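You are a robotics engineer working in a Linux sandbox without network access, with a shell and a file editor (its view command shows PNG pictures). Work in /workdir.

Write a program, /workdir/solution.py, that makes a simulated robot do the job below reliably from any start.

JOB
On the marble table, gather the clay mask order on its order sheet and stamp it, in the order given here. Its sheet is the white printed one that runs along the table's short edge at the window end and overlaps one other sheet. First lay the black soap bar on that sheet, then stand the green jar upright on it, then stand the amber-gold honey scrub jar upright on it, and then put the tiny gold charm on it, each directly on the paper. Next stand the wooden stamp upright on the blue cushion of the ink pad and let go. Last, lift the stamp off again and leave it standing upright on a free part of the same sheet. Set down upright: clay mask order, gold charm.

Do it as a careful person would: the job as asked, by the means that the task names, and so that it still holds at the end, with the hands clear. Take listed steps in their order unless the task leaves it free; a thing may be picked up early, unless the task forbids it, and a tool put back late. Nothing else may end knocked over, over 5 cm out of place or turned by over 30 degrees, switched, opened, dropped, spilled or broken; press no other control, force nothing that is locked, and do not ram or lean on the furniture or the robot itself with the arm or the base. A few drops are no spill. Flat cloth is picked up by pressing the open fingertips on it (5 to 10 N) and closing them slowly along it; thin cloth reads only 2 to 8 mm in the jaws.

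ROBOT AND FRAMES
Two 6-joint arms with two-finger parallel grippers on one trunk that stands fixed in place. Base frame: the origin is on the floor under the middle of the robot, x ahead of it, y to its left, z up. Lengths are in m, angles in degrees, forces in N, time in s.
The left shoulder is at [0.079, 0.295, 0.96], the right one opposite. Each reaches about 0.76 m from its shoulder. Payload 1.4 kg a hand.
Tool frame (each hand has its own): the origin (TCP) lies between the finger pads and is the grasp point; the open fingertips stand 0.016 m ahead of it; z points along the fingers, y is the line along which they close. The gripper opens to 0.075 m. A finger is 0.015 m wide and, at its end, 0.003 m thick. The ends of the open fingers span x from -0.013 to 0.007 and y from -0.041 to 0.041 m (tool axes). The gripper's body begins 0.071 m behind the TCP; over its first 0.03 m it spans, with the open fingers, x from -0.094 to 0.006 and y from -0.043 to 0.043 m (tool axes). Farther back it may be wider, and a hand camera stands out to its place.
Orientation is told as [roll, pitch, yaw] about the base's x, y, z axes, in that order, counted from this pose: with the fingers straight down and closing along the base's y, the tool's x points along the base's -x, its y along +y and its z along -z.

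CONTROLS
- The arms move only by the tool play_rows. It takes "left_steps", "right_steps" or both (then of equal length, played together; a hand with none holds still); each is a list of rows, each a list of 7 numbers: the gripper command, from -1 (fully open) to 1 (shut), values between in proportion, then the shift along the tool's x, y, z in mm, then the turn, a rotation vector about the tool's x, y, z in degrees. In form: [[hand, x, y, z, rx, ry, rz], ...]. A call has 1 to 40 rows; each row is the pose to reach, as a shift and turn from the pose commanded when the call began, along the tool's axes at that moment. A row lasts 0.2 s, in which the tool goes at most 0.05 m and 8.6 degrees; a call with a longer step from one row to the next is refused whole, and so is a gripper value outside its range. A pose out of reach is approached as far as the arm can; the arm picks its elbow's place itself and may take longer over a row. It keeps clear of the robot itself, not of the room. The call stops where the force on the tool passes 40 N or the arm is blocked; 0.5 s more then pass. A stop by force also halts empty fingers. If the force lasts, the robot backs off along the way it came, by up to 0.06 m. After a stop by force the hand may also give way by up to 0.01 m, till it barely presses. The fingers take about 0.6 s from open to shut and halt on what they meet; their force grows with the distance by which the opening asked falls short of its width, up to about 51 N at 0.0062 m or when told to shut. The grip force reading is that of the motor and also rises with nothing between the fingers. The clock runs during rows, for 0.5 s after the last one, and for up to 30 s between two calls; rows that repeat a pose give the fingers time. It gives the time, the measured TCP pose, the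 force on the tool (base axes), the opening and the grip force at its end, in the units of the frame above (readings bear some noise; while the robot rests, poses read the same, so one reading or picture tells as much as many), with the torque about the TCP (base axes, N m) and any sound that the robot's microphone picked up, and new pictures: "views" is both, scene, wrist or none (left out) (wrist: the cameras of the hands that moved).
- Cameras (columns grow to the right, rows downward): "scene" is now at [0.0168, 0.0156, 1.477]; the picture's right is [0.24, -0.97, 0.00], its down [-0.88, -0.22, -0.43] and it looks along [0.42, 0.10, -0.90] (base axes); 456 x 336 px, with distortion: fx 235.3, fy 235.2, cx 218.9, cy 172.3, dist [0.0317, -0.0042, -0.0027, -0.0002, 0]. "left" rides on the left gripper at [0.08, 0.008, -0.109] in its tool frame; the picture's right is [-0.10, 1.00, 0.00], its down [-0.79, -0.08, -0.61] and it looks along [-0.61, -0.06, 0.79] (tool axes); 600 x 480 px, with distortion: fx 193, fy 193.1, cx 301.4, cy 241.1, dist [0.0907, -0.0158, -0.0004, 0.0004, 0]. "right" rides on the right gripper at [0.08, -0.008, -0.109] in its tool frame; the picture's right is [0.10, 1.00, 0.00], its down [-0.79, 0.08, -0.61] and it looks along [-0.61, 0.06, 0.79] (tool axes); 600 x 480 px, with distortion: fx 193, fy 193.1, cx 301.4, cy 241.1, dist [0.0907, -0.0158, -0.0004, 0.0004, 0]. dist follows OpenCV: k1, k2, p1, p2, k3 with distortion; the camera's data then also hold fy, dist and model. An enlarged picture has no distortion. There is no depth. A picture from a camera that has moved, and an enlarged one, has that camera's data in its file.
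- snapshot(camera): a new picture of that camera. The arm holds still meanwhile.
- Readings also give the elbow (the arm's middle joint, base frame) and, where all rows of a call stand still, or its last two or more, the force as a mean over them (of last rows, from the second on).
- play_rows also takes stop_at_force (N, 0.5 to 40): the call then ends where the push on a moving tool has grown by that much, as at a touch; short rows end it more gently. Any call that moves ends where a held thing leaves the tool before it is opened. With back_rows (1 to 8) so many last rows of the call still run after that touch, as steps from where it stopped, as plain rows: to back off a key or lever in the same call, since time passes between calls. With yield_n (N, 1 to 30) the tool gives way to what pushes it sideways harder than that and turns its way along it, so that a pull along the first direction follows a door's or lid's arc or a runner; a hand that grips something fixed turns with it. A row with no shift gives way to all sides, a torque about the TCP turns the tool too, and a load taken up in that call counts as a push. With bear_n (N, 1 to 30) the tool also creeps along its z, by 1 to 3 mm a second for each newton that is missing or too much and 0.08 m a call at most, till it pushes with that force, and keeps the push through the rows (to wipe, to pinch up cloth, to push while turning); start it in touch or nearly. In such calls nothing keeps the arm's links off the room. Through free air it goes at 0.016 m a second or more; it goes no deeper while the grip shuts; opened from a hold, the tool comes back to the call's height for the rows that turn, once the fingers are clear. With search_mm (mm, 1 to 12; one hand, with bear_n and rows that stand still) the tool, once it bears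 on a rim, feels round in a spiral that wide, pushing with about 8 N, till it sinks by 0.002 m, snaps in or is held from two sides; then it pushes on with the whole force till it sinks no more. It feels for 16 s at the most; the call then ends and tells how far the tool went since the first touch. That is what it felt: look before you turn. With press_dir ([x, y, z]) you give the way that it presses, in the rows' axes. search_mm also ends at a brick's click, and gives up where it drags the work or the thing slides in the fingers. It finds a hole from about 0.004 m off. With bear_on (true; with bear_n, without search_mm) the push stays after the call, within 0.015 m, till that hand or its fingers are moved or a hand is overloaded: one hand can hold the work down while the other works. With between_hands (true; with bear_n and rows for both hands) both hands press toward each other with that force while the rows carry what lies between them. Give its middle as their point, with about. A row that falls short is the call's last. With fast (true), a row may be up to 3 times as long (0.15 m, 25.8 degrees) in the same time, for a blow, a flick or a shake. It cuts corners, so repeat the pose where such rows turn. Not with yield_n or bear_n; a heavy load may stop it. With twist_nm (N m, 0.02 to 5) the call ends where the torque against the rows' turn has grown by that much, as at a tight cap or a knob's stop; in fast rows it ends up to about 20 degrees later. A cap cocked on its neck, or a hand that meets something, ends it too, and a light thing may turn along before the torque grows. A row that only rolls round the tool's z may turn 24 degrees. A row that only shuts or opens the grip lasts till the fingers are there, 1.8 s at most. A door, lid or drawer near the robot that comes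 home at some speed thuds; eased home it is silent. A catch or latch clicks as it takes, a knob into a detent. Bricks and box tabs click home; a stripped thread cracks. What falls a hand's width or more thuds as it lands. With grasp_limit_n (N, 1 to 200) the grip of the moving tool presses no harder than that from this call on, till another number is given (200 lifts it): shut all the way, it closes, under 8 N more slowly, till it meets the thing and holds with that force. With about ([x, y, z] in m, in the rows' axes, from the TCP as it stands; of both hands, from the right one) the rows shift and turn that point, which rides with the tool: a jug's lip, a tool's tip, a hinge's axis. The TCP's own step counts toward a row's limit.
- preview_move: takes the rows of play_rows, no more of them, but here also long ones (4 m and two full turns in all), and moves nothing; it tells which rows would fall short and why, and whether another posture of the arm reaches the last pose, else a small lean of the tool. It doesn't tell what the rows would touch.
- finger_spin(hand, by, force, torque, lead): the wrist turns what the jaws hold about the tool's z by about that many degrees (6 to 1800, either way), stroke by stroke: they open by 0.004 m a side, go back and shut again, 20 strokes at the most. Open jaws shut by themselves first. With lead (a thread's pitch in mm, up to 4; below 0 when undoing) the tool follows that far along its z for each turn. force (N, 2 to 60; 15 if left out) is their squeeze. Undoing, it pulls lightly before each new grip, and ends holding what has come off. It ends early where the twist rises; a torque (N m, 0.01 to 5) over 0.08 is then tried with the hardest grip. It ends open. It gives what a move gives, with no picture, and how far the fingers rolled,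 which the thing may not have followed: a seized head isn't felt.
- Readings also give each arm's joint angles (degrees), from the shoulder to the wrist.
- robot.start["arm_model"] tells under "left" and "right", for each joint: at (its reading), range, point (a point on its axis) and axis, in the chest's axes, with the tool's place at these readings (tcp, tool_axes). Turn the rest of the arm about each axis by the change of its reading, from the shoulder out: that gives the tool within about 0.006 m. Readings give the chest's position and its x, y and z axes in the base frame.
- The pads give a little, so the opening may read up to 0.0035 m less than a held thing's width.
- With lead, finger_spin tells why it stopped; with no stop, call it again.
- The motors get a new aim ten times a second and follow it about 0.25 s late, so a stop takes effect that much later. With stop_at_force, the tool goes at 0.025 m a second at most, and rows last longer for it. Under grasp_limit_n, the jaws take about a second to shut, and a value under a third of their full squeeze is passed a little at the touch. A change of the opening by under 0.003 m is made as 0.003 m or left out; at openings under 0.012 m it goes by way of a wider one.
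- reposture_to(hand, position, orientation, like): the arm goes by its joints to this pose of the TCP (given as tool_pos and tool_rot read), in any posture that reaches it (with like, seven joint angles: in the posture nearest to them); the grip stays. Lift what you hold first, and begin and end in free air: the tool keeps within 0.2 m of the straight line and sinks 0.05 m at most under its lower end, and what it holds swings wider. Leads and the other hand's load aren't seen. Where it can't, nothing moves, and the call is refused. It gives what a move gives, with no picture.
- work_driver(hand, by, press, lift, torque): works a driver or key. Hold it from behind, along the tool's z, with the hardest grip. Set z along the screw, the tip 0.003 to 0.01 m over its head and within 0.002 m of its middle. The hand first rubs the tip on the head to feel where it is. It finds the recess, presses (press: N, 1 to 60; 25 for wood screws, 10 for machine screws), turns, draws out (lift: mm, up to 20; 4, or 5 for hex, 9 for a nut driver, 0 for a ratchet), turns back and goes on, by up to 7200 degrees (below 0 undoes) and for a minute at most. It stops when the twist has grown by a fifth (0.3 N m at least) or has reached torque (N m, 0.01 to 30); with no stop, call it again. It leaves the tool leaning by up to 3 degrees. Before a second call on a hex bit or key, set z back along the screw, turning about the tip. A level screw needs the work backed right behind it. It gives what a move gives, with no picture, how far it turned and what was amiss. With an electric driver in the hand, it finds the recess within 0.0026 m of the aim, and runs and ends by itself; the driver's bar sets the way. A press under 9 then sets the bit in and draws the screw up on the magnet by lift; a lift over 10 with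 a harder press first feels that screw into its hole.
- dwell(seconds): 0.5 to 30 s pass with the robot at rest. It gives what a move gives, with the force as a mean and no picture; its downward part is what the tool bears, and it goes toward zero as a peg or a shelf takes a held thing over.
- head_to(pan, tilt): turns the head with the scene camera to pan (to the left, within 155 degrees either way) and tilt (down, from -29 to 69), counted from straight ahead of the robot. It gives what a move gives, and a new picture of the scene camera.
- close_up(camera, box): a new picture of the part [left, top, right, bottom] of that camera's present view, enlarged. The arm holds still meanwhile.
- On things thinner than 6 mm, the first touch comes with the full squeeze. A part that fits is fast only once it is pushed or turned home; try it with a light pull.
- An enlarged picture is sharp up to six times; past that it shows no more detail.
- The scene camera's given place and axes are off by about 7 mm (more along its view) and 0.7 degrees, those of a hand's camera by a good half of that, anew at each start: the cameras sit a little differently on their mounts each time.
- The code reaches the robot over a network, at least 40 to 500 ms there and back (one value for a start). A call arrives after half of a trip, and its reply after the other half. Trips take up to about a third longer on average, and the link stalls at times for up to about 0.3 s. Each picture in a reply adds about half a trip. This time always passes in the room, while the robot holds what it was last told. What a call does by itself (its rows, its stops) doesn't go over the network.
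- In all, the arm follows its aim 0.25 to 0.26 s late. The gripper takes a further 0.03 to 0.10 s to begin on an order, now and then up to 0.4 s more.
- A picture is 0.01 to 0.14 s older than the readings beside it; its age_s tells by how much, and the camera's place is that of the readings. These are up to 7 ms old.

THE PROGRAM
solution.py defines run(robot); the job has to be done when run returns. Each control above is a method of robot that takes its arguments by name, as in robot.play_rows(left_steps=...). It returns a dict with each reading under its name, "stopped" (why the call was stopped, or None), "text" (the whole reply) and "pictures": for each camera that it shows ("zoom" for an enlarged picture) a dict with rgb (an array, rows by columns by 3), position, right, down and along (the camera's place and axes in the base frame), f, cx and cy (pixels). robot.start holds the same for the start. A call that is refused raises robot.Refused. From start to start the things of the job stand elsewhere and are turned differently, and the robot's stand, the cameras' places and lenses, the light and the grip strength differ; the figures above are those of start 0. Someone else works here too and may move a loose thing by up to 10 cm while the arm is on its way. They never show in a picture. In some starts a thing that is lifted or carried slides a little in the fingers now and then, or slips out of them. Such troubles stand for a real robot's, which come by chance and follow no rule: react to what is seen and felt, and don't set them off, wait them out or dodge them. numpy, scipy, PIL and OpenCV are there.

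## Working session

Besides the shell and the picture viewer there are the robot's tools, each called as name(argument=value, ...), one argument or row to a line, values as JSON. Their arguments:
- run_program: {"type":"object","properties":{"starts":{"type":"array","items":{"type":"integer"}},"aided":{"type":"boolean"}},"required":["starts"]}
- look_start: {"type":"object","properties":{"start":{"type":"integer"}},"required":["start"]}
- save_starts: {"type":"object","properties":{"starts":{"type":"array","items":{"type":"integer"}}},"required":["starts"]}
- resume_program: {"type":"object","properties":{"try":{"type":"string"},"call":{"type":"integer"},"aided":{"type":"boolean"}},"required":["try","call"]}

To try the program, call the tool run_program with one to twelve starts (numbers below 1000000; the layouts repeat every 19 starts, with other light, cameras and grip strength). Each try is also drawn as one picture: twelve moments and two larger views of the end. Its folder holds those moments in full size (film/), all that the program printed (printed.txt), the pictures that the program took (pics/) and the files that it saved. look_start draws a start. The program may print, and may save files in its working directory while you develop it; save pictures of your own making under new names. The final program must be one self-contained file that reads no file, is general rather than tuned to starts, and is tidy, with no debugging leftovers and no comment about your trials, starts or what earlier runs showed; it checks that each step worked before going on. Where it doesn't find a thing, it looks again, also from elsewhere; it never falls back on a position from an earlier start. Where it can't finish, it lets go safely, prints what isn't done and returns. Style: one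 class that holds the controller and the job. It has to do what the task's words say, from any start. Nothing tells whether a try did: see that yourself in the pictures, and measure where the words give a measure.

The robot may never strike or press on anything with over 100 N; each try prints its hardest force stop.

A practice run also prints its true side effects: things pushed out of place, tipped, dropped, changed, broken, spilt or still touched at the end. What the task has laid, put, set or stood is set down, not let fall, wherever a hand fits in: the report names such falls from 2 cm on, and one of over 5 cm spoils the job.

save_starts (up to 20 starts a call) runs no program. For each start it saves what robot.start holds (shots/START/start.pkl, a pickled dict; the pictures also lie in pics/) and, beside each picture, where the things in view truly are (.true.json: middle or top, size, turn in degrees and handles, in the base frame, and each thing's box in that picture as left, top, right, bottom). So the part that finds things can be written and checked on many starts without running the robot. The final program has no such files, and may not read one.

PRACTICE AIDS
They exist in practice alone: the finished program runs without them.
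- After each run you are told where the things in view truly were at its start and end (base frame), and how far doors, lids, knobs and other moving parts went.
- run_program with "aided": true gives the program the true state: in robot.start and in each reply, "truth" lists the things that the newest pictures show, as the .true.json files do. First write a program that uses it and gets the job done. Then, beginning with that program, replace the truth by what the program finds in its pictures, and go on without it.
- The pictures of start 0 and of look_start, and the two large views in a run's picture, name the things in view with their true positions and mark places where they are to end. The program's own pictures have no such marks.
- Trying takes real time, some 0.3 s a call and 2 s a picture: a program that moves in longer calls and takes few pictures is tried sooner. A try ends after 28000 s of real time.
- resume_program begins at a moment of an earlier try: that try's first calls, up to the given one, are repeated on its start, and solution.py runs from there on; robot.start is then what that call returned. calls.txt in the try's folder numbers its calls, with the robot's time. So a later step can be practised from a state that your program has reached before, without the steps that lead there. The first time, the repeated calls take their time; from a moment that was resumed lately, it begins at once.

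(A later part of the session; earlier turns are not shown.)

```bash
cd /workdir && ls . src dev runs | head -120 && wc -l src/* && cat src/60_job.py
```

```text
.:
dev
pics
runs
shots
solution.py
src
src_bak1
start0
v

dev:
base.py
brief.sh
build.py
camerr.py
dbg.py
e1.py
e2.py
e3.py
e4.py
e5.py
e6.py
err19.pkl
err4.pkl
err7.pkl
kin0.py
lay.py
lib.py
map_008_start1.pkl
map_008_start11.pkl
map_008_start12.pkl
map_008_start15.pkl
map_008_start19.pkl
map_008_start7.pkl
mont.py
ov.py
rec.py
slip.py
sub.py
t1.py
t10.py
t11.py
t12.py
t13.py
t14.py
t2.py
t3.py
t4.py
t5.py
t6.py
t7.py
t8.py
t9.py
track.py
x_creep.py

runs:
002_start1
003_start0
004_start0
005_start0
006_start19
006_start4
006_start7
007_start7
008_start1
008_start11
008_start12
008_start15
008_start19
008_start7
009_start19
009_start24
010_start19
010_start24
011_start19
011_start21
011_start24
011_start26
012_start19
013_start19
014_start20
014_start22
014_start23
014_start25
014_start27
014_start28
014_start29
014_start30
015_start28
016_start28

src:
10_head.py
20_shapes.py
30_vision.py
40_find.py
45_hand.py
50_plan.py
60_job.py
   74 src/10_head.py
  101 src/20_shapes.py
  244 src/30_vision.py
  167 src/40_find.py
  116 src/45_hand.py
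  180 src/50_plan.py
  478 src/60_job.py
 1360 total


# ---------------------------------------------------------------- the controller and the job

STEPS = (("soap", "order sheet"), ("green jar", "order sheet"), ("amber jar", "order sheet"),
         ("charm", "order sheet"), ("stamp", "ink pad"), ("stamp", "order sheet"))
INKING = STEPS[4]
THINGS = ("ink pad", "green jar", "amber jar", "cream jar", "soap", "stamp", "charm")
PARKING = {"left": ([0.22, 0.5, 1.0], 0.8), "right": ([0.22, -0.5, 1.0], -0.8)}
ATTEMPTS = 5


class MaskOrder:
    """Drives the two arms through the steps. A setback is raised as RuntimeError, and the step is tried anew."""

    def __init__(self, robot):
        self.robot, self.reading = robot, robot.start
        self.arms = [self.new_arm(side) for side in SHOULDERS]
        self.table, self.mat, self.sheets = None, None, []
        self.things, self.last_seen, self.clutter = {}, {}, []
        self.head_fix = Record(pos=np.zeros(3), rot=np.eye(3))
        self.done = []
        self.random = np.random.default_rng(0)

    # ------------------------------------------------------------ moving

    def call(self, control, **arguments):
        reply = getattr(self.robot, control)(**arguments)
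        self.reading = {**self.reading, **reply}
        return reply

    def new_arm(self, side):
        joints, tool = self.read_joints(side), self.read_tool(side)
        camera = view_of(self.reading["pictures"][side])
        return Record(side=side, command=tool, target=joints, sense=np.zeros(6), bias=np.zeros(6),
                      opening=FULL_OPENING, held=None,
                      errors=np.zeros(15), doubt=np.diag(ERROR_SPREAD ** 2), seen_at=joints,
                      mount=Record(pos=to_local(tool, camera.pos), rot=tool.rot.T @ camera.rot))

    def read_tool(self, side):
        rot = Rotation.from_euler("xyz", self.reading[f"{side}_tool_rot"], degrees=True).as_matrix()
        return Record(pos=np.array(self.reading[f"{side}_tool_pos"]), rot=rot @ FINGERS_DOWN)

    def read_joints(self, side):
        """The six joints, counted as in LINKS and made to agree with the finer reading of the TCP."""
        angles, sign = np.radians(self.reading[f"{side}_joint angles"]), -1 if side == "left" else 1
        joints = (angles[[0, 1, 3, 4, 5, 6]] - [0, 0, 0, 0, np.pi / 2, 0]) * [sign, 1, 1, 1, sign, sign]
        rates = error_rates(side, joints, np.zeros(15))[3:, :6]
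        missing = self.read_tool(side).pos - tool_pose(side, joints).pos
        return joints + rates.T @ np.linalg.solve(rates @ rates.T + 0.002 * np.eye(3), missing)

    def tool(self, arm):
        """Where the tool truly is, as far as is known."""
        return tool_pose(arm.side, self.read_joints(arm.side), arm.errors)

    def play(self, arm, path, **options):
        """Take the joints along a path; each is commanded ahead of it by what its friction holds back."""
        for first in range(0, len(path), 40):
            rows, start = [], arm.command
            for joints in path[first:first + 40]:
                arm.sense = np.clip(arm.sense + (joints - arm.target) / 0.001, -1, 1)
                arm.target = joints
                reach = np.linalg.norm((arm.command.pos - SHOULDERS[arm.side])[:2])
                aim = joints + arm.bias + arm.sense * (FRICTION[0] + (reach - 0.5) * FRICTION[1])
                arm.command = tool_pose(arm.side, aim)
                spin, shift = twist_between(start, arm.command).reshape(2, 3) @ start.rot
                rows.append(np.hstack([1 - 2 * arm.opening / FULL_OPENING, 1000 * shift, np.degrees(spin)]).tolist())
            try:
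                trouble = self.call("play_rows", **{f"{arm.side}_steps": rows}, **options)["stopped"]
            except self.robot.Refused as refusal:
                trouble = refusal
            if trouble:
                arm.command, arm.target = self.read_tool(arm.side), self.read_joints(arm.side)
                arm.sense, arm.bias = np.zeros((2, 6))
                raise RuntimeError(f"the {arm.side} arm stopped: {trouble}")

    def follow(self, arm, waypoints, step=0.024, **options):
        """Go through joint waypoints at so many metres a row, easing in and out."""
        waypoints = np.vstack([arm.target, waypoints])
        fine = np.vstack([np.linspace(a, b, 8, endpoint=False) for a, b in zip(waypoints, waypoints[1:])] + [waypoints[-1]])
        poses = tool_pose(arm.side, fine)
        spins = Rotation.from_matrix(poses.rot[1:] @ poses.rot[:-1].transpose(0, 2, 1)).magnitude()
        rows = np.cumsum(np.append(0, np.maximum(np.linalg.norm(np.diff(poses.pos, axis=0), axis=1) / step, spins / 0.085)))
        count = int(rows[-1]) + 3
        paces = np.minimum(np.minimum(np.arange(count) + 1, count - np.arange(count)) / 2.5, 1.0)
        marks = np.cumsum(paces) / paces.sum() * rows[-1]
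        self.play(arm, np.transpose([np.interp(marks, rows, column) for column in fine.T]), **options)

    def line_to(self, arm, pos, rot, step=0.012, **options):
        """Go straight to a pose."""
        start = tool_pose(arm.side, arm.target, arm.errors)
        shares = np.linspace(0, 1, 7)[1:, None]
        self.follow(arm, joints_for(arm.side, start.pos + shares * (pos - start.pos),
                                    turn(shares * turn_between(start.rot, rot)) @ start.rot, arm.errors), step, **options)

    def descend(self, arm, pos, rot, heights):
        """Sink toward a pose by stages in free air, making up at each for what the arm lagged at the last."""
        for height in heights:
            joints = self.read_joints(arm.side)
            arm.bias, arm.target = np.clip(arm.bias + arm.target - joints, -0.03, 0.03), joints
            self.line_to(arm, pos + height * UP, rot, 0.008)

    def touch_down(self, arm, pos, rot):
        """Sink to a pose and on, till what lies below holds the hand back."""
        self.descend(arm, pos, rot, [0.016, 0.008])
        for depth in (0.009, 0.014, 0.02):
            self.line_to(arm, pos - depth * UP, rot, 0.004)
            self.note("touch", arm, pos, depth)
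            if self.tool(arm).pos[2] > pos[2] - depth + 0.005:
                return

    def travel(self, arm, pos, rot, balls):
        """Rise no higher than it takes to pass everything even with a sagging arm, and cross to above a pose."""
        start, obstacles = tool_pose(arm.side, arm.target, arm.errors), self.obstacles(self.things)
        ends = [(start.pos, start.rot), (pos, rot)]
        for level in np.arange(0.025, 0.2, 0.008):
            raised = [p + max(level - height_of(placed(balls, p, r)), 0) * UP for p, r in ends]
            path = np.linspace(*[joints_for(arm.side, p, r, arm.errors) for p, (_, r) in zip(raised, ends)], 30)
            swept = tool_pose(arm.side, path, arm.errors)
            swept = placed(balls, swept.pos - 0.008 * UP, swept.rot)
            if min(clearance(swept, obstacles).min(), height_of(swept).min()) > 0.012:
                break
        if raised[0][2] > start.pos[2] + 0.001:
            self.line_to(arm, raised[0], start.rot)
            if self.tool(arm).pos[2] < raised[0][2] - 0.006:
                self.descend(arm, raised[0], start.rot, [0.0])
        self.follow(arm, path[-1:], 0.016 if arm.held else 0.024)

    def set_opening(self, arm, opening, **options):
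        arm.opening = opening
        self.play(arm, [arm.target] * 3, **options)
        return self.reading[f"{arm.side}_opening"]

    def park(self, arm):
        pos, heading = PARKING[arm.side]
        joints = joints_for(arm.side, np.array(pos), leaning(heading, 0.0))
        if np.abs(joints - arm.target).max() > 0.02:
            self.follow(arm, [joints])

    # ------------------------------------------------------------ seeing

    def flat_things(self):
        return [self.table] + self.sheets + ([self.mat] if self.mat else [])

    def picture(self, camera, box=None):
        if box is None:
            return view_of(self.call("snapshot", camera=camera)["pictures"][camera])
        return view_of(self.call("close_up", camera=camera, box=box)["pictures"]["zoom"])

    def close_ups(self, camera, view, spots, radius):
        """Enlarged pictures that reach so far to the sides of some spots."""
        size, views = np.array(view.blind.shape[::-1]), []
        for spot in spots:
            half = np.minimum(radius * view.focal[0] / np.linalg.norm(spot - view.pos) / size[0], 0.5) * size
            middle = np.clip(project(view, spot), half, size - half)
            views.append(self.picture(camera, np.round(np.append(middle - half, middle + half)).astype(int).tolist()))
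        return views

    def head_top_view(self, whole):
        """The near end of the table as the head sees it, enlarged and stitched."""
        views = [whole] + self.close_ups("scene", whole, to_world(self.table, grid([0.3], [0.0], [0.0])), 0.55)
        views += self.close_ups("scene", whole, to_world(self.table, grid([0.13], [-0.28, 0.0, 0.28], [0.0])), 0.24)
        top = top_view([carried(self.head_fix, view) for view in views], 0.00125)
        read_colours(top)
        return top

    def find_workplace(self):
        """Find the table and the sheets, and correct the head camera's tilt and height by their known sizes."""
        for pan, tilt in ((0, 52), (20, 48), (-20, 48), (0, 40), (50, 50), (-50, 50)):
            whole = view_of(self.call("head_to", pan=pan, tilt=tilt)["pictures"]["scene"])
            rough = top_view([whole], 0.003)
            read_colours(rough)
            self.table = find_table(rough)
            top = self.head_top_view(whole)
            self.table = find_table(top)
            self.sheets = find_sheets(top, self.table)
            if not self.sheets:
                continue
            nominal = Record(pos=top.pos, rot=top.rot)
            freedoms = [freedom(top, np.array([0.012, 0.012, 0, 0, 0, 0.012]))]
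            freedoms += [freedom(thing, SLIDING) for thing in self.flat_things()]
            fit = fit_edges(top, self.flat_things(), freedoms, (24, 16, 12, 8, 6, 4, 3, 3))
            if min(fit.support.values()) > 0.35:
                self.head_fix = motion_between(nominal, top)
                self.mat = find_mat(top, self.table)
                return top
        raise RuntimeError("the table with the order sheet is not to be seen")

    def map_things(self, top):
        """Find the things and whatever else is in the way."""
        self.last_seen.update(self.things)
        self.things = {}
        for name in THINGS:
            thing = find_thing(name, top, self.table, list(self.things.values()), self.last_seen.get(name))
            if thing is not None:
                self.things[name] = thing
        things = list(self.things.values())
        fit = fit_edges(top, self.flat_things() + things, [freedom(thing, SLIDING) for thing in self.sheets + things])
        if fit.support["order sheet"] < 0.35:
            self.sheets = find_sheets(top, self.table) or self.sheets
            fit_edges(top, self.flat_things() + things, [freedom(sheet, SLIDING) for sheet in self.sheets])
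        self.clutter = find_clutter(top, self.table, [TRUNK] + things + self.flat_things()[3:])
        self.note("map", None, fit, None)

    def look(self, arm, view=None):
        """Learn where a hand truly is by matching the map to its camera's picture."""
        view = view or self.picture(arm.side)
        joints = self.read_joints(arm.side)
        drift = np.diag(ERROR_DRIFT ** 2) * min(np.abs(joints - arm.seen_at).sum() + 0.1, 1.5)
        arm.seen_at, tool = joints, self.tool(arm)
        view.pos, view.rot = to_world(tool, arm.mount.pos), tool.rot @ arm.mount.rot
        mask_hand(view, tool, self.reading[f"{arm.side}_opening"])
        if arm.held:
            view.blind |= silhouette(view, [carried(tool, arm.held)], 8)
        rates = error_rates(arm.side, joints, arm.errors)
        fit = self.match(view, tool, rates, arm.doubt + drift)
        if fit.share < 0.72:
            wider = self.match(view, tool, rates, arm.doubt + np.diag((4 * ERROR_DRIFT) ** 2))
            fit = wider if wider.share > fit.share + 0.03 else fit
        if fit.matched:
            arm.errors, arm.doubt = arm.errors + fit.correction, fit.doubt
        return fit

    def match(self, view, tool, rates, doubt):
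        """Fit a hand camera to the map, and tell what that says about the arm's errors and their covariance."""
        root = np.linalg.cholesky(rates @ doubt @ rates.T)
        camera, things = Record(**vars(view)), [Record(**vars(thing)) for thing in self.things.values()]
        scene, free = self.flat_things() + things, freedom(camera, root, tool.pos)
        search_edges(camera, scene, [free], [b for b in (14, 10, 7, 5, 3.5, 2.5) if b < 3 + 250 * np.linalg.norm(root[:3])])
        fit = fit_edges(camera, scene, [free] + [freedom(thing, SLIDING / 6) for thing in things])
        gain = doubt @ rates.T @ np.linalg.inv(root.T)
        fit.correction, fit.doubt = gain @ free.amount, doubt - gain @ (np.eye(6) - fit.covariance[:6, :6]) @ gain.T
        fit.view, fit.things, fit.matched = camera, {thing.name: thing for thing in things}, fit.share > 0.55
        fit.twist = root @ free.amount
        return fit

    def check_view(self, arm, name, lenient):
        """Look whether everything, and one thing above all, is still where the map has it; refine that one."""
        fit = self.look(arm)
        self.note("look", arm, fit, name)
        for other in [name] + ([] if lenient else list(self.things)):
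            points = 4 if other == name and name in self.things else 40
            if fit.points[other] >= points and fit.support[other] < (0.55 if other == name and not lenient else 0.3):
                raise RuntimeError(f"the {other} is not where it was")
        if not fit.matched and not lenient:
            raise RuntimeError(f"the {arm.side} hand's view doesn't agree with the map")
        if name in self.things:
            self.things[name] = fit.things[name]

    def calibrate(self, arm):
        """Look at the sheet from several places, to learn the camera's mount and the arm's errors."""
        ahead = self.sheets[0].pos - SHOULDERS[arm.side]
        lightness, shift, matches = 0.0, None, 0
        for attempt in range(9):
            bearing = np.arctan2(ahead[1], ahead[0])
            aside, reach, heading, tilt = ((0.0, 0.42, 0.0, 0.1), (0.2, 0.5, -0.5, 0.4), (-0.2, 0.48, 0.5, 0.3))[attempt % 3]
            pos = SHOULDERS[arm.side] + turn_about(2, bearing + aside) @ [reach, 0, 0.01 * attempt - 0.03]
            self.follow(arm, [joints_for(arm.side, pos, leaning(bearing + heading, tilt))])
            view = self.picture(arm.side)
            if shift is None:
                lightness = np.maximum(lightness, view.rgb.mean(-1))
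                shift = fingertip_shift(lightness, Record(**{**vars(view), **vars(arm.mount)}))
                if shift is None:
                    continue
                arm.mount.pos = arm.mount.pos - shift
            matches += self.look(arm, view).matched
            if matches == 3:
                return self.park(arm)
        raise RuntimeError(f"the {arm.side} hand's camera doesn't recognise the table")

    def search(self, name):
        """Look for a thing with the hand cameras: where it was last seen, then all over the table's end."""
        spots = [self.last_seen[name].pos] if name in self.last_seen else []
        for spot in spots + list(to_world(self.table, grid([0.1, 0.28], [-0.4, -0.2, 0.0, 0.2, 0.4], [0.0]))):
            arm = min(self.arms, key=lambda arm: np.linalg.norm(spot - SHOULDERS[arm.side]))
            ahead = (spot - SHOULDERS[arm.side])[:2]
            pos = on_table(SHOULDERS[arm.side][:2] + unit(ahead) * np.clip(np.linalg.norm(ahead), 0.25, 0.48), 0.17)
            for other in self.arms:
                if other is not arm:
                    self.park(other)
            self.follow(arm, [joints_for(arm.side, pos, leaning(np.arctan2(ahead[1], ahead[0]), 0.15), arm.errors)])
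            fit = self.look(arm)
            top = top_view([fit.view], 0.00125)
            cells = pixel_on_table(top, np.dstack(np.meshgrid(*[np.arange(n) for n in top.blind.shape[::-1]])))
            top.blind |= np.linalg.norm((cells - top.pos)[..., :2], axis=-1) > 0.35
            others = list(self.things.values())
            bare = (table_margin(self.table, cells) > 0) & (silhouette(top, self.flat_things()[1:] + others, 4) == 0)
            if not fit.matched or (bare & (top.blind == 0)).sum() < 2000:
                continue
            read_colours(top, bare)
            thing = find_thing(name, top, self.table, others, self.last_seen.get(name))
            self.note("search", arm, top, thing)
            if thing and fit_edges(fit.view, others + [thing], [freedom(thing, SLIDING)]).support[name] > 0.5:
                self.things[name] = thing
                break
        for arm in self.arms:
            self.park(arm)

    def survey(self):
        """Map the table anew from the head, and search for what it misses."""
        self.map_things(self.head_top_view(self.picture("scene")))
        for name in THINGS:
            if name not in self.things and name != "cream jar":
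                self.search(name)

    # ------------------------------------------------------------ the job

    def obstacles(self, things):
        return [TRUNK] + self.clutter + list(things.values())

    def surface(self, name):
        """A surface to set things on, and the flat things that cover parts of it."""
        return (self.sheets[0], self.flat_things()[2:]) if name == "order sheet" else (self.things[name], [])

    def plan(self, steps):
        """The way to do the first of some steps that leaves most room for the others."""
        things, names, choices = dict(self.things), [], []
        for name, onto in steps:
            found = []
            if name in things and (onto in self.things or onto == "order sheet"):
                thing = things.pop(name)
                for arm in self.arms:
                    grips = grips_on(thing, arm, self.obstacles(things), self.random)
                    if len(grips.cost):
                        found.append(transfers(thing, arm, grips, *self.surface(onto), self.obstacles(things), self.random))
            if any(len(ways.cost) for ways in found):
                ways = Record(**{key: np.concatenate([vars(ways)[key] for ways in found]) for key in vars(found[0])})
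                names.append(name)
                choices.append(subset(ways, ways.cost < ways.cost.min() + 15))
                if onto == "ink pad":
                    things[name] = set_down_as(name, subset(ways, ways.cost.argmin()))
            elif not names:
                return None
        return best_first_way(names, choices)

    def approach(self, arm, name, way, lenient):
        """Bring the open fingers round a thing, looking on the way whether it is still where it was."""
        grip, thing = GRIPS[name], self.things[name]
        offset, rot = way.grip_pos - thing.pos, way.grip_rot
        arm.opening, hand = grip.opening, hand_balls(grip.opening)
        self.travel(arm, way.grip_pos + (TRAVEL_HEIGHT - height_of(placed(hand, way.grip_pos, rot))) * UP, rot, hand)
        self.check_view(arm, name, lenient)
        top = max(to_world(thing, part.corners)[:, 2].max() for part in thing.solids) - TABLE_Z
        hover = top + 0.015 - height_of(placed(hand[hand[:, 3] == 0], way.grip_pos, rot))
        for slack in (1.0, 1.0, 1.3, 1.6):
            self.descend(arm, self.things[name].pos + offset, rot, [hover])
            self.check_view(arm, name, lenient)
            if grip.floor:
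                self.descend(arm, self.things[name].pos + offset, rot, [0.009, 0.001])
            else:
                self.touch_down(arm, self.things[name].pos + offset, rot)
            self.check_view(arm, name, True)
            self.note("at", arm, self.things[name].pos + offset, name)
            if np.linalg.norm(self.tool(arm).pos - self.things[name].pos - offset) < slack * grip.tolerance:
                return
        raise RuntimeError(f"the fingers don't get round the {name}")

    def grasp(self, arm, name, way):
        grip = GRIPS[name]
        width = self.set_opening(arm, 0.0, grasp_limit_n=grip.force)
        self.note("grip", arm, way.grip_pos, name)
        if not grip.width - 0.006 < width < grip.width + 0.012:
            raise RuntimeError(f"the fingers shut to {1000 * width:.0f} mm on the {name}")
        arm.taken_at, self.last_seen[name] = self.tool(arm), self.things.pop(name)
        arm.held = Record(**vars(self.last_seen[name]))
        arm.held.pos, arm.held.rot = to_local(arm.taken_at, arm.held.pos), way.rot.T @ turn_about(2, way.yaw)

    def carry(self, arm, pos, rot):
        """Bring the held thing to above a pose of the tool."""
        load = placed(balls_of(arm.held), arm.held.pos, arm.held.rot)
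        self.travel(arm, pos, rot, np.vstack([hand_balls(GRIPS[arm.held.name].width), load]))

    def set_down(self, arm, pos, rot):
        """Lower the held thing till it stands, stop pressing and let go."""
        name = arm.held.name
        self.touch_down(arm, pos, rot)
        self.note("down", arm, pos, name)
        thing = carried(self.tool(arm), arm.held)
        thing.pos[2], thing.rot = (pos + rot @ arm.held.pos)[2], turn_about(2, yaw_of(thing.rot))
        self.things[name], arm.held = thing, None
        arm.target = self.read_joints(arm.side)
        self.set_opening(arm, GRIPS[name].opening)
        self.note("open", arm, pos, name)

    def put(self, arm, onto, way, lenient):
        """Carry the held thing to its place, look whether that is still free, and set it down."""
        place = to_local(self.surface(onto)[0], way.place)
        self.carry(arm, way.pos, way.rot)
        self.check_view(arm, onto, lenient)
        self.set_down(arm, to_world(self.surface(onto)[0], place) - way.rot @ arm.held.pos, way.rot)

    def withdraw(self, arm):
        """Put back what the hand still holds, rise straight up out of the things, and park."""
        if arm.opening == 0:
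            width = self.call("dwell", seconds=1.0)[f"{arm.side}_opening"]
            if arm.held and width > GRIPS[arm.held.name].width / 3:
                self.carry(arm, arm.taken_at.pos, arm.taken_at.rot)
                self.look(arm)
                self.set_down(arm, arm.taken_at.pos, arm.taken_at.rot)
            else:
                arm.held = None
                self.set_opening(arm, min(width + 0.025, FULL_OPENING))
        tool = self.tool(arm)
        rise = TRAVEL_HEIGHT - height_of(placed(hand_balls(arm.opening), tool.pos, tool.rot))
        if rise > 0.005:
            self.line_to(arm, tool.pos + rise * UP, tool.rot)
        self.park(arm)

    def clear_hands(self, tries=3):
        try:
            for arm in self.arms:
                self.withdraw(arm)
        except RuntimeError as setback:
            print(f"Setback: {setback}.")
            if tries == 1:
                raise
            self.clear_hands(tries - 1)

    def stands_on(self, name, onto):
        if name not in self.things or (onto != "order sheet" and onto not in self.things):
            return False
        thing = self.things[name]
        return room_on(*self.surface(onto), to_world(thing, balls_of(thing)[:, :3])) > -0.004

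    def steps_left(self):
        return [step for step in STEPS if step not in self.done]

    def try_step(self, lenient):
        """Do the next step; tells whether it went through."""
        name, onto = self.steps_left()[0]
        try:
            way = self.plan(self.steps_left())
            if way is None:
                raise RuntimeError(f"there is no way to bring the {name} to the {onto}")
            arm = next(arm for arm in self.arms if arm.side == way.side)
            self.note("plan", arm, way, name)
            self.approach(arm, name, way, lenient)
            self.grasp(arm, name, way)
            self.put(arm, onto, way, lenient)
        except RuntimeError as setback:
            print(f"Setback: {setback}.")
            self.note("text", None, setback, None)
            return False
        return True

    def note(self, *what):
        pass

    def work(self):
        """Take the steps in order. One counts as done once it is seen to be, and while it stays so."""
        self.clear_hands()
        self.map_things(self.find_workplace())
        for arm in self.arms:
            self.calibrate(arm)
        if len(self.things) < len(THINGS):
            self.survey()
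        tried = []
        while self.steps_left() and tried.count(self.steps_left()[0]) < ATTEMPTS:
            step = self.steps_left()[0]
            went_through = self.try_step(lenient=tried.count(step) > 1)
            tried.append(step)
            self.clear_hands()
            self.survey()
            self.done = [other for other in self.done if other == INKING or self.stands_on(*other)]
            if went_through and self.stands_on(*step):
                self.done.append(step)

    def run(self):
        try:
            self.work()
        except RuntimeError as failure:
            print(f"Giving up: {failure}.")
        for name, onto in self.steps_left():
            print(f"Not done: the {name} onto the {onto}.")


def run(robot):
    MaskOrder(robot).run()
```

```bash
cd /workdir && cat src/10_head.py src/20_shapes.py src/30_vision.py
```

```text
"""Gather the clay mask order on its order sheet, ink the stamp and stand it on the sheet.

The head camera maps the table. Each hand camera is matched against that map to learn where
its hand truly is, because the joint readings are off by degrees. Grips and set-down places
are chosen together, so that the hand and its low-hanging camera stay clear of everything.
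"""
import itertools
from types import SimpleNamespace as Record

import cv2
import numpy as np
from scipy.spatial import ConvexHull
from scipy.spatial.transform import Rotation

TABLE_Z = 0.76
TABLE_SIZE = (2.2, 1.156, 0.025)
UP = np.array([0.0, 0.0, 1.0])
FINGERS_DOWN = np.diag([-1.0, 1.0, -1.0])


# ---------------------------------------------------------------- geometry

def unit(v):
    return v / np.maximum(np.linalg.norm(v, axis=-1, keepdims=True), 1e-12)


def turn(rotvec):
    return Rotation.from_rotvec(rotvec).as_matrix()


def turn_about(axis, angle):
    """Rotation matrices about the x (0), y (1) or z (2) axis."""
    return turn(np.multiply.outer(angle, np.eye(3)[axis]))


def turn_between(start, end):
    """Rotation vector, in the base frame, that takes one orientation to another."""
    return Rotation.from_matrix(end @ start.T).as_rotvec()


def yaw_of(rot):
    return np.arctan2(rot[1, 0], rot[0, 0])


def wrap(angle, period=2 * np.pi):
    return (angle + period / 2) % period - period / 2


def grid(*axes):
    return np.stack(np.meshgrid(*axes, indexing="ij"), -1).reshape(-1, len(axes))


def on_table(xy, height=0.0):
    xy = np.asarray(xy, float)[..., :2]
    return np.concatenate([xy, np.full(xy.shape[:-1] + (1,), TABLE_Z + height)], -1)


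def to_world(body, points):
    return points @ body.rot.T + body.pos


def to_local(body, points):
    return (points - body.pos) @ body.rot


def carried(motion, body):
    """A copy of a body, taken along by a rigid motion."""
    return Record(**{**vars(body), "pos": to_world(motion, body.pos), "rot": motion.rot @ body.rot})


def motion_between(start, end):
    rot = end.rot @ start.rot.T
    return Record(pos=end.pos - rot @ start.pos, rot=rot)


# ---------------------------------------------------------------- shapes of the things

# Colours as logs of ratios to the marble: (brightness, blue over red, green over red), and their spread.
PAINTS = {
    "marble": ((-0.05, 0.0, 0.0), (0.25, 0.09, 0.06)),
    "paper": ((0.12, 0.24, 0.07), (0.25, 0.09, 0.06)),
    "plain": ((0.0, 0.1, 0.03), (0.3, 0.22, 0.1)),
    "mat": ((-0.5, 0.0, -0.03), (0.2, 0.12, 0.06)),
    "black": ((-1.25, 0.08, 0.0), (0.4, 0.2, 0.1)),
    "band": ((0.05, 0.09, 0.05), (0.3, 0.15, 0.1)),
    "lid": ((-0.7, -0.5, -0.11), (0.4, 0.17, 0.08)),
    "green": ((-0.3, 0.16, 0.22), (0.35, 0.2, 0.1)),
    "amber": ((-0.6, -0.95, -0.2), (0.35, 0.27, 0.12)),
    "label": ((-0.1, 0.22, 0.07), (0.35, 0.18, 0.08)),
    "gold": ((-0.4, -0.62, -0.14), (0.35, 0.27, 0.1)),
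    "wood": ((-0.4, -0.48, -0.19), (0.3, 0.17, 0.08)),
    "blue": ((-0.6, 1.14, 0.49), (0.4, 0.35, 0.2)),
}
# Which way brightness, redness and blueness change on entering a paint from its surroundings.
CONTRASTS = {
    "paper": (0.25, 0.0, 0.97), "mat": (-1.0, 0.0, 0.0), "black": (-1.0, 0.0, 0.0),
    "gold": (-0.4, 0.2, -0.9), "wood": (-0.4, 0.3, -0.85), "blue": (0.0, -0.3, 0.95),
}


def solid(points, paint=None, step=0.002, is_round=False):
    """A convex solid, with points along its edges and the two face normals at each."""
    hull = ConvexHull(points)
    normals = hull.equations[:, :3]
    edges = []
    for face, (corners, neighbours) in enumerate(zip(hull.simplices, hull.neighbors)):
        for k, other in enumerate(neighbours):
            if other > face and normals[face] @ normals[other] < 0.99999:
                a, b = hull.points[np.delete(corners, k)]
                count = int(np.linalg.norm(b - a) / step) + 1
                edges += [(a + (b - a) * (i + 0.5) / count, unit(b - a), normals[face], normals[other])
                          for i in range(count)]
    at, along, one, two = np.array(edges).transpose(1, 0, 2)
    corners = hull.points[hull.vertices]
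    centre = corners.mean(0)
    return Record(corners=corners, planes=np.unique(hull.equations.round(6), axis=0), centre=centre,
                  radius=np.linalg.norm(corners - centre, axis=1).max(), paint=paint, is_round=is_round,
                  at=at, along=along, faces=(one, two))


def block(length, width, bottom, top, paint=None, x=0.0, y=0.0, bevel=0.0, step=0.002):
    half = np.array([length, width, top - bottom]) / 2
    signs = grid(*[(-1, 1)] * 3)
    corners = np.vstack([signs * (half - bevel * (1 - axis)) for axis in np.eye(3)])
    return solid(corners + [x, y, (top + bottom) / 2], paint, step)


def lathed(profile, paint=None, sides=28, step=0.002):
    """A solid of revolution from (radius, height) pairs."""
    angles = np.arange(sides) * 2 * np.pi / sides
    return solid(np.array([(r * np.cos(a), r * np.sin(a), z) for r, z in profile for a in angles]), paint, step, True)


def jar_shape(height, paint):
    return Record(period=0.0, key="lid", key_height=height, solids=[
        lathed([(0.023, 0.0), (0.0243, 0.002), (0.0243, height - 0.013)], paint),
        lathed([(0.0265, height - 0.014), (0.0265, height - 0.0008)]),
        lathed([(0.026, height - 0.0007), (0.026, height - 0.0003)], "lid")])


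def sheet_shape(level):
    return Record(solids=[block(0.21, 0.297, level, level + 0.0002, "paper")])


# period: the turn after which a thing looks the same (0 if round); key: the paint that gives it away.
SHAPES = {
    "table": Record(solids=[block(*TABLE_SIZE[:2], -TABLE_SIZE[2], 0.0, x=TABLE_SIZE[0] / 2, step=0.004)]),
    "order sheet": sheet_shape(0.0001),
    "other sheet": sheet_shape(0.0007),
    "soap": Record(period=np.pi, key="black", key_height=0.02, solids=[
        block(0.08, 0.055, 0.0, 0.024, "black", bevel=0.002),
        block(0.034, 0.0556, 0.0003, 0.0243, "band", bevel=0.002)]),
    "green jar": jar_shape(0.052, "green"),
    "amber jar": jar_shape(0.056, "amber"),
    "cream jar": jar_shape(0.054, "label"),
    "charm": Record(period=0.0, key="gold", key_height=0.005, solids=[
        lathed([(0.0055, 0.0), (0.0053, 0.0015), (0.0037, 0.005)], "gold", 16, 0.001),
        lathed([(0.0038, 0.004), (0.0032, 0.0102), (0.0018, 0.012)], "gold", 16, 0.001),
        lathed([(0.003, 0.0125), (0.003, 0.019)], "open", 8)]),
    "stamp": Record(period=np.pi, key="wood", key_height=0.03, solids=[
        block(0.062, 0.029, 0.003, 0.021, "wood", bevel=0.0015),
        block(0.058, 0.025, 0.0, 0.003, "open"),
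        lathed([(0.0075, 0.019), (0.0066, 0.042)], "wood", 16),
        lathed([(0.0066, 0.039), (0.0115, 0.053), (0.0142, 0.063), (0.012, 0.074), (0.004, 0.077)], "wood", 20)]),
    "ink pad": Record(period=2 * np.pi, key="blue", key_height=0.014, solids=[
        block(0.1, 0.062, 0.01, 0.014, "blue"),
        block(0.11, 0.072, 0.0, 0.007, "black", y=0.072),
        *[block(0.11, 0.003, 0.0, 0.016, "black", y=y) for y in (-0.0345, 0.0345)],
        *[block(0.003, 0.072, 0.0, 0.016, "black", x=x) for x in (-0.0535, 0.0535)]]),
}


def thing_at(name, xy, yaw=0.0):
    return Record(name=name, solids=SHAPES[name].solids, pos=on_table(xy), rot=turn_about(2, yaw))


# ---------------------------------------------------------------- pictures

def view_of(picture):
    """A picture with its camera as a body whose x, y, z are right, down and along."""
    rgb = np.asarray(picture["rgb"], np.float32)
    axes = np.array([picture["right"], picture["down"], picture["along"]], float).T
    return Record(rgb=rgb, pos=np.array(picture["position"], float), rot=Rotation.from_matrix(axes).as_matrix(),
                  focal=np.array([picture["f"], picture.get("fy", picture["f"])]),
                  centre=np.array([picture["cx"], picture["cy"]]), dist=picture.get("dist", np.zeros(5)),
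                  blind=np.zeros(rgb.shape[:2], np.uint8))


def project(view, points):
    """Pixels of points; those behind or far beside the camera land outside the picture."""
    local = to_local(view, points)
    xy = local[..., :2] / np.maximum(local[..., 2:], 1e-6)
    r2 = (xy ** 2).sum(-1, keepdims=True)
    k1, k2, p1, p2 = view.dist[:4]
    near = np.minimum(r2, 4.0)
    skew = np.array([p2, p1]) * near + 2 * xy * np.clip(xy @ [p2, p1], -0.1, 0.1)[..., None]
    return np.clip((xy * (1 + k1 * near + k2 * near ** 2) + skew) * view.focal + view.centre, -1e4, 1e4)


def pixel_on_table(view, pixels, height=0.0):
    """Where pixels of an undistorted view meet a level above the table."""
    xy = (np.asarray(pixels, float) - view.centre) / view.focal
    rays = np.concatenate([xy, np.ones(xy.shape[:-1] + (1,))], -1) @ view.rot.T
    return view.pos + rays * (TABLE_Z + height - view.pos[2]) / rays[..., 2:]


def sample(image, pixels, mode=cv2.INTER_LINEAR, outside=0.0):
    """Image values at a two-dimensional array of pixels."""
    return cv2.remap(image, pixels.astype(np.float32), None, mode,
                     borderMode=cv2.BORDER_CONSTANT, borderValue=(outside,) * 3)


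def is_blind(view, pixels):
    return sample(view.blind, pixels[None], cv2.INTER_NEAREST, 1)[0] > 0


def paint_hull(image, pixels, value):
    cv2.fillConvexPoly(image, cv2.convexHull(np.round(pixels * 8).astype(np.int32)), value, shift=3)


def matched_exposure(colours, reference, usable):
    """Colours regraded so that their levels are those of the same pixels in a reference."""
    lightness = reference.mean(1)
    light = usable & (lightness >= 0.8 * np.percentile(lightness[usable], 90))
    ours, theirs = (np.median(pixels[light][::7], axis=0) for pixels in (colours, reference))
    return colours * theirs / np.maximum(ours, 1.0)


def top_view(views, cell, x_range=(0.16, 1.2), y_range=(-0.7, 0.76)):
    """Pictures taken from one place, stitched as a camera there would see them looking straight down."""
    eye = views[0].pos
    shape = (int(np.ptp(x_range) / cell), int(np.ptp(y_range) / cell))
    top = Record(pos=eye.copy(), rot=np.array([[0.0, -1, 0], [-1, 0, 0], [0, 0, -1]]), dist=np.zeros(5),
                 focal=np.full(2, (eye[2] - TABLE_Z) / cell), cell=cell,
                 centre=np.array([y_range[1] - eye[1], x_range[1] - eye[0]]) / cell,
                 rgb=np.zeros(shape + (3,), np.float32), blind=np.ones(shape, np.uint8))
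    points = pixel_on_table(top, np.dstack(np.meshgrid(np.arange(shape[1]), np.arange(shape[0]))))
    for view in sorted(views, key=lambda v: v.focal[0]):
        pixels = project(view, points)
        inside = ((pixels > 2) & (pixels < np.array(view.blind.shape[::-1]) - 3)).all(-1)
        colours = np.clip(sample(view.rgb, pixels, cv2.INTER_CUBIC)[inside], 0, 255)
        if not top.blind[inside].all():
            colours = matched_exposure(colours, top.rgb[inside], top.blind[inside] == 0)
        top.rgb[inside] = colours
        top.blind[inside] = sample(view.blind, pixels, cv2.INTER_NEAREST)[inside]
    return top


def read_colours(view, bare=True):
    """Express a top view's colours relative to the marble, which is most of its bare, light area."""
    lightness, bare = view.rgb.mean(-1), bare & (view.blind == 0)
    light = bare & (lightness > 0.75 * np.percentile(lightness[bare], 90))
    logs = np.log((view.rgb + 8) / (np.median(view.rgb[light], axis=0) + 8))
    view.colours = np.dstack([logs.mean(-1), logs[..., 2] - logs[..., 0], logs[..., 1] - logs[..., 0]])
    view.likeness = {}


def likeness(view, paint):
    """How much each pixel looks like a paint, from 0 to 1."""
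    if paint not in view.likeness:
        mean, spread = np.array(PAINTS[paint], np.float32)
        misfit = (((view.colours - mean) / spread) ** 2).sum(-1)
        view.likeness[paint] = (view.blind == 0) / (1 + (misfit / 3) ** 3)
    return view.likeness[paint]


# ---------------------------------------------------------------- matching outlines to pictures

def hidden_by(part, eye, points):
    """Whether a solid lies between the eye and each point, all in the solid's frame."""
    hidden = np.zeros(len(points), bool)
    rays = points - eye
    length = np.linalg.norm(rays, axis=1)
    close = np.linalg.norm(np.cross(rays, part.centre - eye), axis=1) < part.radius * length
    slope = rays[close] @ part.planes[:, :3].T
    crossing = -(part.planes[:, :3] @ eye + part.planes[:, 3]) / np.where(np.abs(slope) < 1e-12, 1e-12, slope)
    enter = np.where(slope < 0, crossing, 0.0).max(1, initial=0.0)
    leave = np.where(slope >= 0, crossing, 1.0).min(1, initial=1.0)
    hidden[close] = (leave - enter) * length[close] > 0.0002
    return hidden


def outline(view, things, spacing=4.0):
    """The things' visible silhouettes: points, pixels, outward directions and expected contrasts."""
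    found, parts = [], [(k, part) for k, thing in enumerate(things) for part in thing.solids]
    for number, (k, part) in enumerate(parts):
        rays = to_local(things[k], view.pos) - part.at
        rim = np.flatnonzero(np.prod([(rays * face).sum(1) for face in part.faces], axis=0) < 0)
        points = to_world(things[k], part.at[rim])
        pixels = project(view, points)
        if len(rim) == 0 or part.paint == "open":
            continue
        keep = np.flatnonzero(~is_blind(view, pixels))
        keep = keep[np.unique((pixels[keep] // spacing) @ [1, 1e4], return_index=True)[1]]
        rim = rim[keep]
        across = np.cross(part.along[rim], rays[rim])
        across *= np.sign((across * (part.faces[0][rim] + part.faces[1][rim])).sum(1))[:, None]
        found.append(np.column_stack([points[keep], part.along[rim] @ things[k].rot.T, unit(across) @ things[k].rot.T,
                                      np.tile([*CONTRASTS.get(part.paint, (0, 0, 0)), k, number], (len(rim), 1))]))
    rows = np.vstack(found + [np.zeros((0, 14))])
    for number, (k, part) in enumerate(parts):
        covered = hidden_by(part, to_local(things[k], view.pos), to_local(things[k], rows[:, :3]))
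        rows = rows[~covered | (rows[:, 13] == number)]
    points = rows[:, :3]
    pixels = project(view, points)
    slopes = np.stack([(project(view, points + 1e-5 * axis) - pixels) / 1e-5 for axis in np.eye(3)], -1)
    along = unit(np.einsum("nij,nj->ni", slopes, rows[:, 3:6]))
    normals = along[:, ::-1] * [1, -1]
    normals *= np.sign(np.einsum("ni,nij,nj->n", normals, slopes, rows[:, 6:9]))[:, None]
    return Record(points=points, pixels=pixels, normals=normals, slopes=slopes, contrasts=rows[:, 9:12],
                  owners=rows[:, 12].astype(int))


def tones(view):
    """Brightness, redness and blueness, in which edges are sought."""
    if not hasattr(view, "tones"):
        mix = np.array([[0.33, 0.34, 0.33], [1.0, -1.0, 0.0], [-0.7, -0.7, 1.4]], np.float32)
        view.tones = cv2.GaussianBlur(view.rgb @ mix.T, (0, 0), 0.7)
    return view.tones


def edge_strength(inward_change, contrasts):
    """Strength of colour changes (..., point, tone); signed where the contrast is known."""
    return np.where(contrasts.any(1), np.maximum((inward_change * contrasts).sum(-1), 0),
                    np.linalg.norm(inward_change, axis=-1))


def edge_offsets(view, line, reach):
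    """For each outline point, the offset of the nearest clear edge and whether there is one."""
    steps = np.arange(-reach - 2, reach + 2.1, 0.5)
    pixels = line.pixels + steps[:, None, None] * line.normals
    profile = sum(sample(tones(view), pixels + side * line.normals[:, ::-1] * [1, -1]) for side in (-1.5, 0, 1.5)) / 3
    strength = edge_strength(profile[:-4] - profile[4:], line.contrasts)
    before, here, after = strength[:-2], strength[1:-1], strength[2:]
    steps = steps[3:-3]
    merit = ((here >= before) & (here > after) & (here > 5)) * here / (here + 25)
    merit = merit * np.exp(-(steps[:, None] / reach) ** 2)
    best = merit.argmax(0), np.arange(len(line.pixels))
    bend = np.minimum(before[best] - 2 * here[best] + after[best], -1e-6)
    seen = (merit[best] > 0) & ~sample(view.blind, pixels, cv2.INTER_NEAREST, 1).any(0)
    return steps[best[0]] + np.clip(0.25 * (before[best] - after[best]) / bend, -0.5, 0.5), seen


def freedom(body, spread, pivot=None):
    """Leave for a body to move. spread: deviations of its turn and shift, or a root of their covariance."""
    root = np.diag(spread)[:, np.flatnonzero(spread)] if np.ndim(spread) == 1 else spread
    return Record(body=body, root=root, pivot=(body.pos if pivot is None else pivot).copy(),
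                  pos=body.pos.copy(), rot=body.rot.copy(), amount=np.zeros(root.shape[1]))


def move_bodies(freedoms, amounts):
    for free in freedoms:
        free.amount, amounts = amounts[:len(free.amount)], amounts[len(free.amount):]
        twist = free.root @ free.amount
        spin = turn(twist[:3])
        free.body.pos, free.body.rot = free.pivot + twist[3:] + spin @ (free.pos - free.pivot), spin @ free.rot


def pixel_rates(view, things, line, freedoms):
    """How the outline's pixels move with each of the freedoms: (point, 2, freedom)."""
    columns = []
    for free in freedoms:
        lever = line.points - free.pivot - (free.root @ free.amount)[3:]
        rates = np.concatenate([np.cross(lever[:, None], line.slopes), line.slopes], -1) @ free.root
        moved = -1.0 if free.body is view else np.array([t is free.body for t in things])[line.owners, None, None]
        columns.append(rates * moved)
    return np.concatenate(columns, -1)


def search_edges(view, things, freedoms, blurs):
    """Coarse match: draw many poses, keep those whose outlines fall on blurred edges, and narrow down."""
    random = np.random.default_rng(0)
    mean = np.concatenate([free.amount for free in freedoms])
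    root = 1.2 * np.eye(len(mean))
    for blur in blurs:
        line = outline(view, things, max(5.0, 1.2 * blur))
        if len(line.points) < 10:
            return
        smooth = cv2.GaussianBlur(tones(view), (0, 0), blur)
        slopes = [cv2.Sobel(smooth, -1, *order, scale=blur * 2.5 / 8) * (view.blind == 0)[..., None].astype(np.float32)
                  for order in ((1, 0), (0, 1))]
        steps = random.standard_normal((1200, len(mean))) @ root.T
        pixels = line.pixels + np.einsum("nik,mk->mni", pixel_rates(view, things, line, freedoms), steps)
        inward = -sum(sample(slope, pixels) * line.normals[:, k, None].astype(np.float32) for k, slope in enumerate(slopes))
        strength = edge_strength(inward, line.contrasts.astype(np.float32))
        merit = 300 * (strength / (strength + 30)).mean(1) - ((mean + steps) ** 2).sum(1) / 2
        best = steps[np.argsort(-merit)[:60]]
        mean = mean + best.mean(0)
        root = np.linalg.cholesky(1.3 * np.atleast_2d(np.cov(best.T)) + 0.05 * root @ root.T)
        move_bodies(freedoms, mean)


def fit_edges(view, things, freedoms, reaches=(6, 4, 3, 3)):
    """Fine match by least squares. Gives the share of each outline that lies on an edge, and the covariance."""
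    amounts = np.concatenate([free.amount for free in freedoms])
    fit = Record(support={thing.name: 0.0 for thing in things}, points={thing.name: 0 for thing in things},
                 share=0.0, covariance=np.eye(len(amounts)))
    for reach in reaches:
        line = outline(view, things)
        if len(line.points) < 4:
            return fit
        offsets, seen = edge_offsets(view, line, reach)
        rates = np.einsum("ni,nik->nk", line.normals, pixel_rates(view, things, line, freedoms))
        scale = np.linalg.norm(np.einsum("ni,nij->nj", line.normals, line.slopes), axis=1)
        noise = np.hypot(0.4, 0.0004 * scale)
        step = np.zeros(len(amounts))
        for slack in (reach / 2, reach / 4, reach / 6):
            weights = seen / (1 + ((offsets - rates @ step) / np.hypot(noise, slack)) ** 2) ** 2 / (3 * noise) ** 2
            fit.covariance = np.linalg.inv(rates.T * weights @ rates + np.eye(len(amounts)))
            step = fit.covariance @ (rates.T * weights @ offsets - amounts)
        amounts = amounts + step
        move_bodies(freedoms, amounts)
    close = seen & (np.abs(offsets - rates @ step) < 0.5 + 2 * noise)
    fit.share = close.mean()
    for k, thing in enumerate(things):
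        fit.points[thing.name] = int((line.owners == k).sum())
        fit.support[thing.name] = close[line.owners == k].sum() / max(fit.points[thing.name], 1)
    return fit
```

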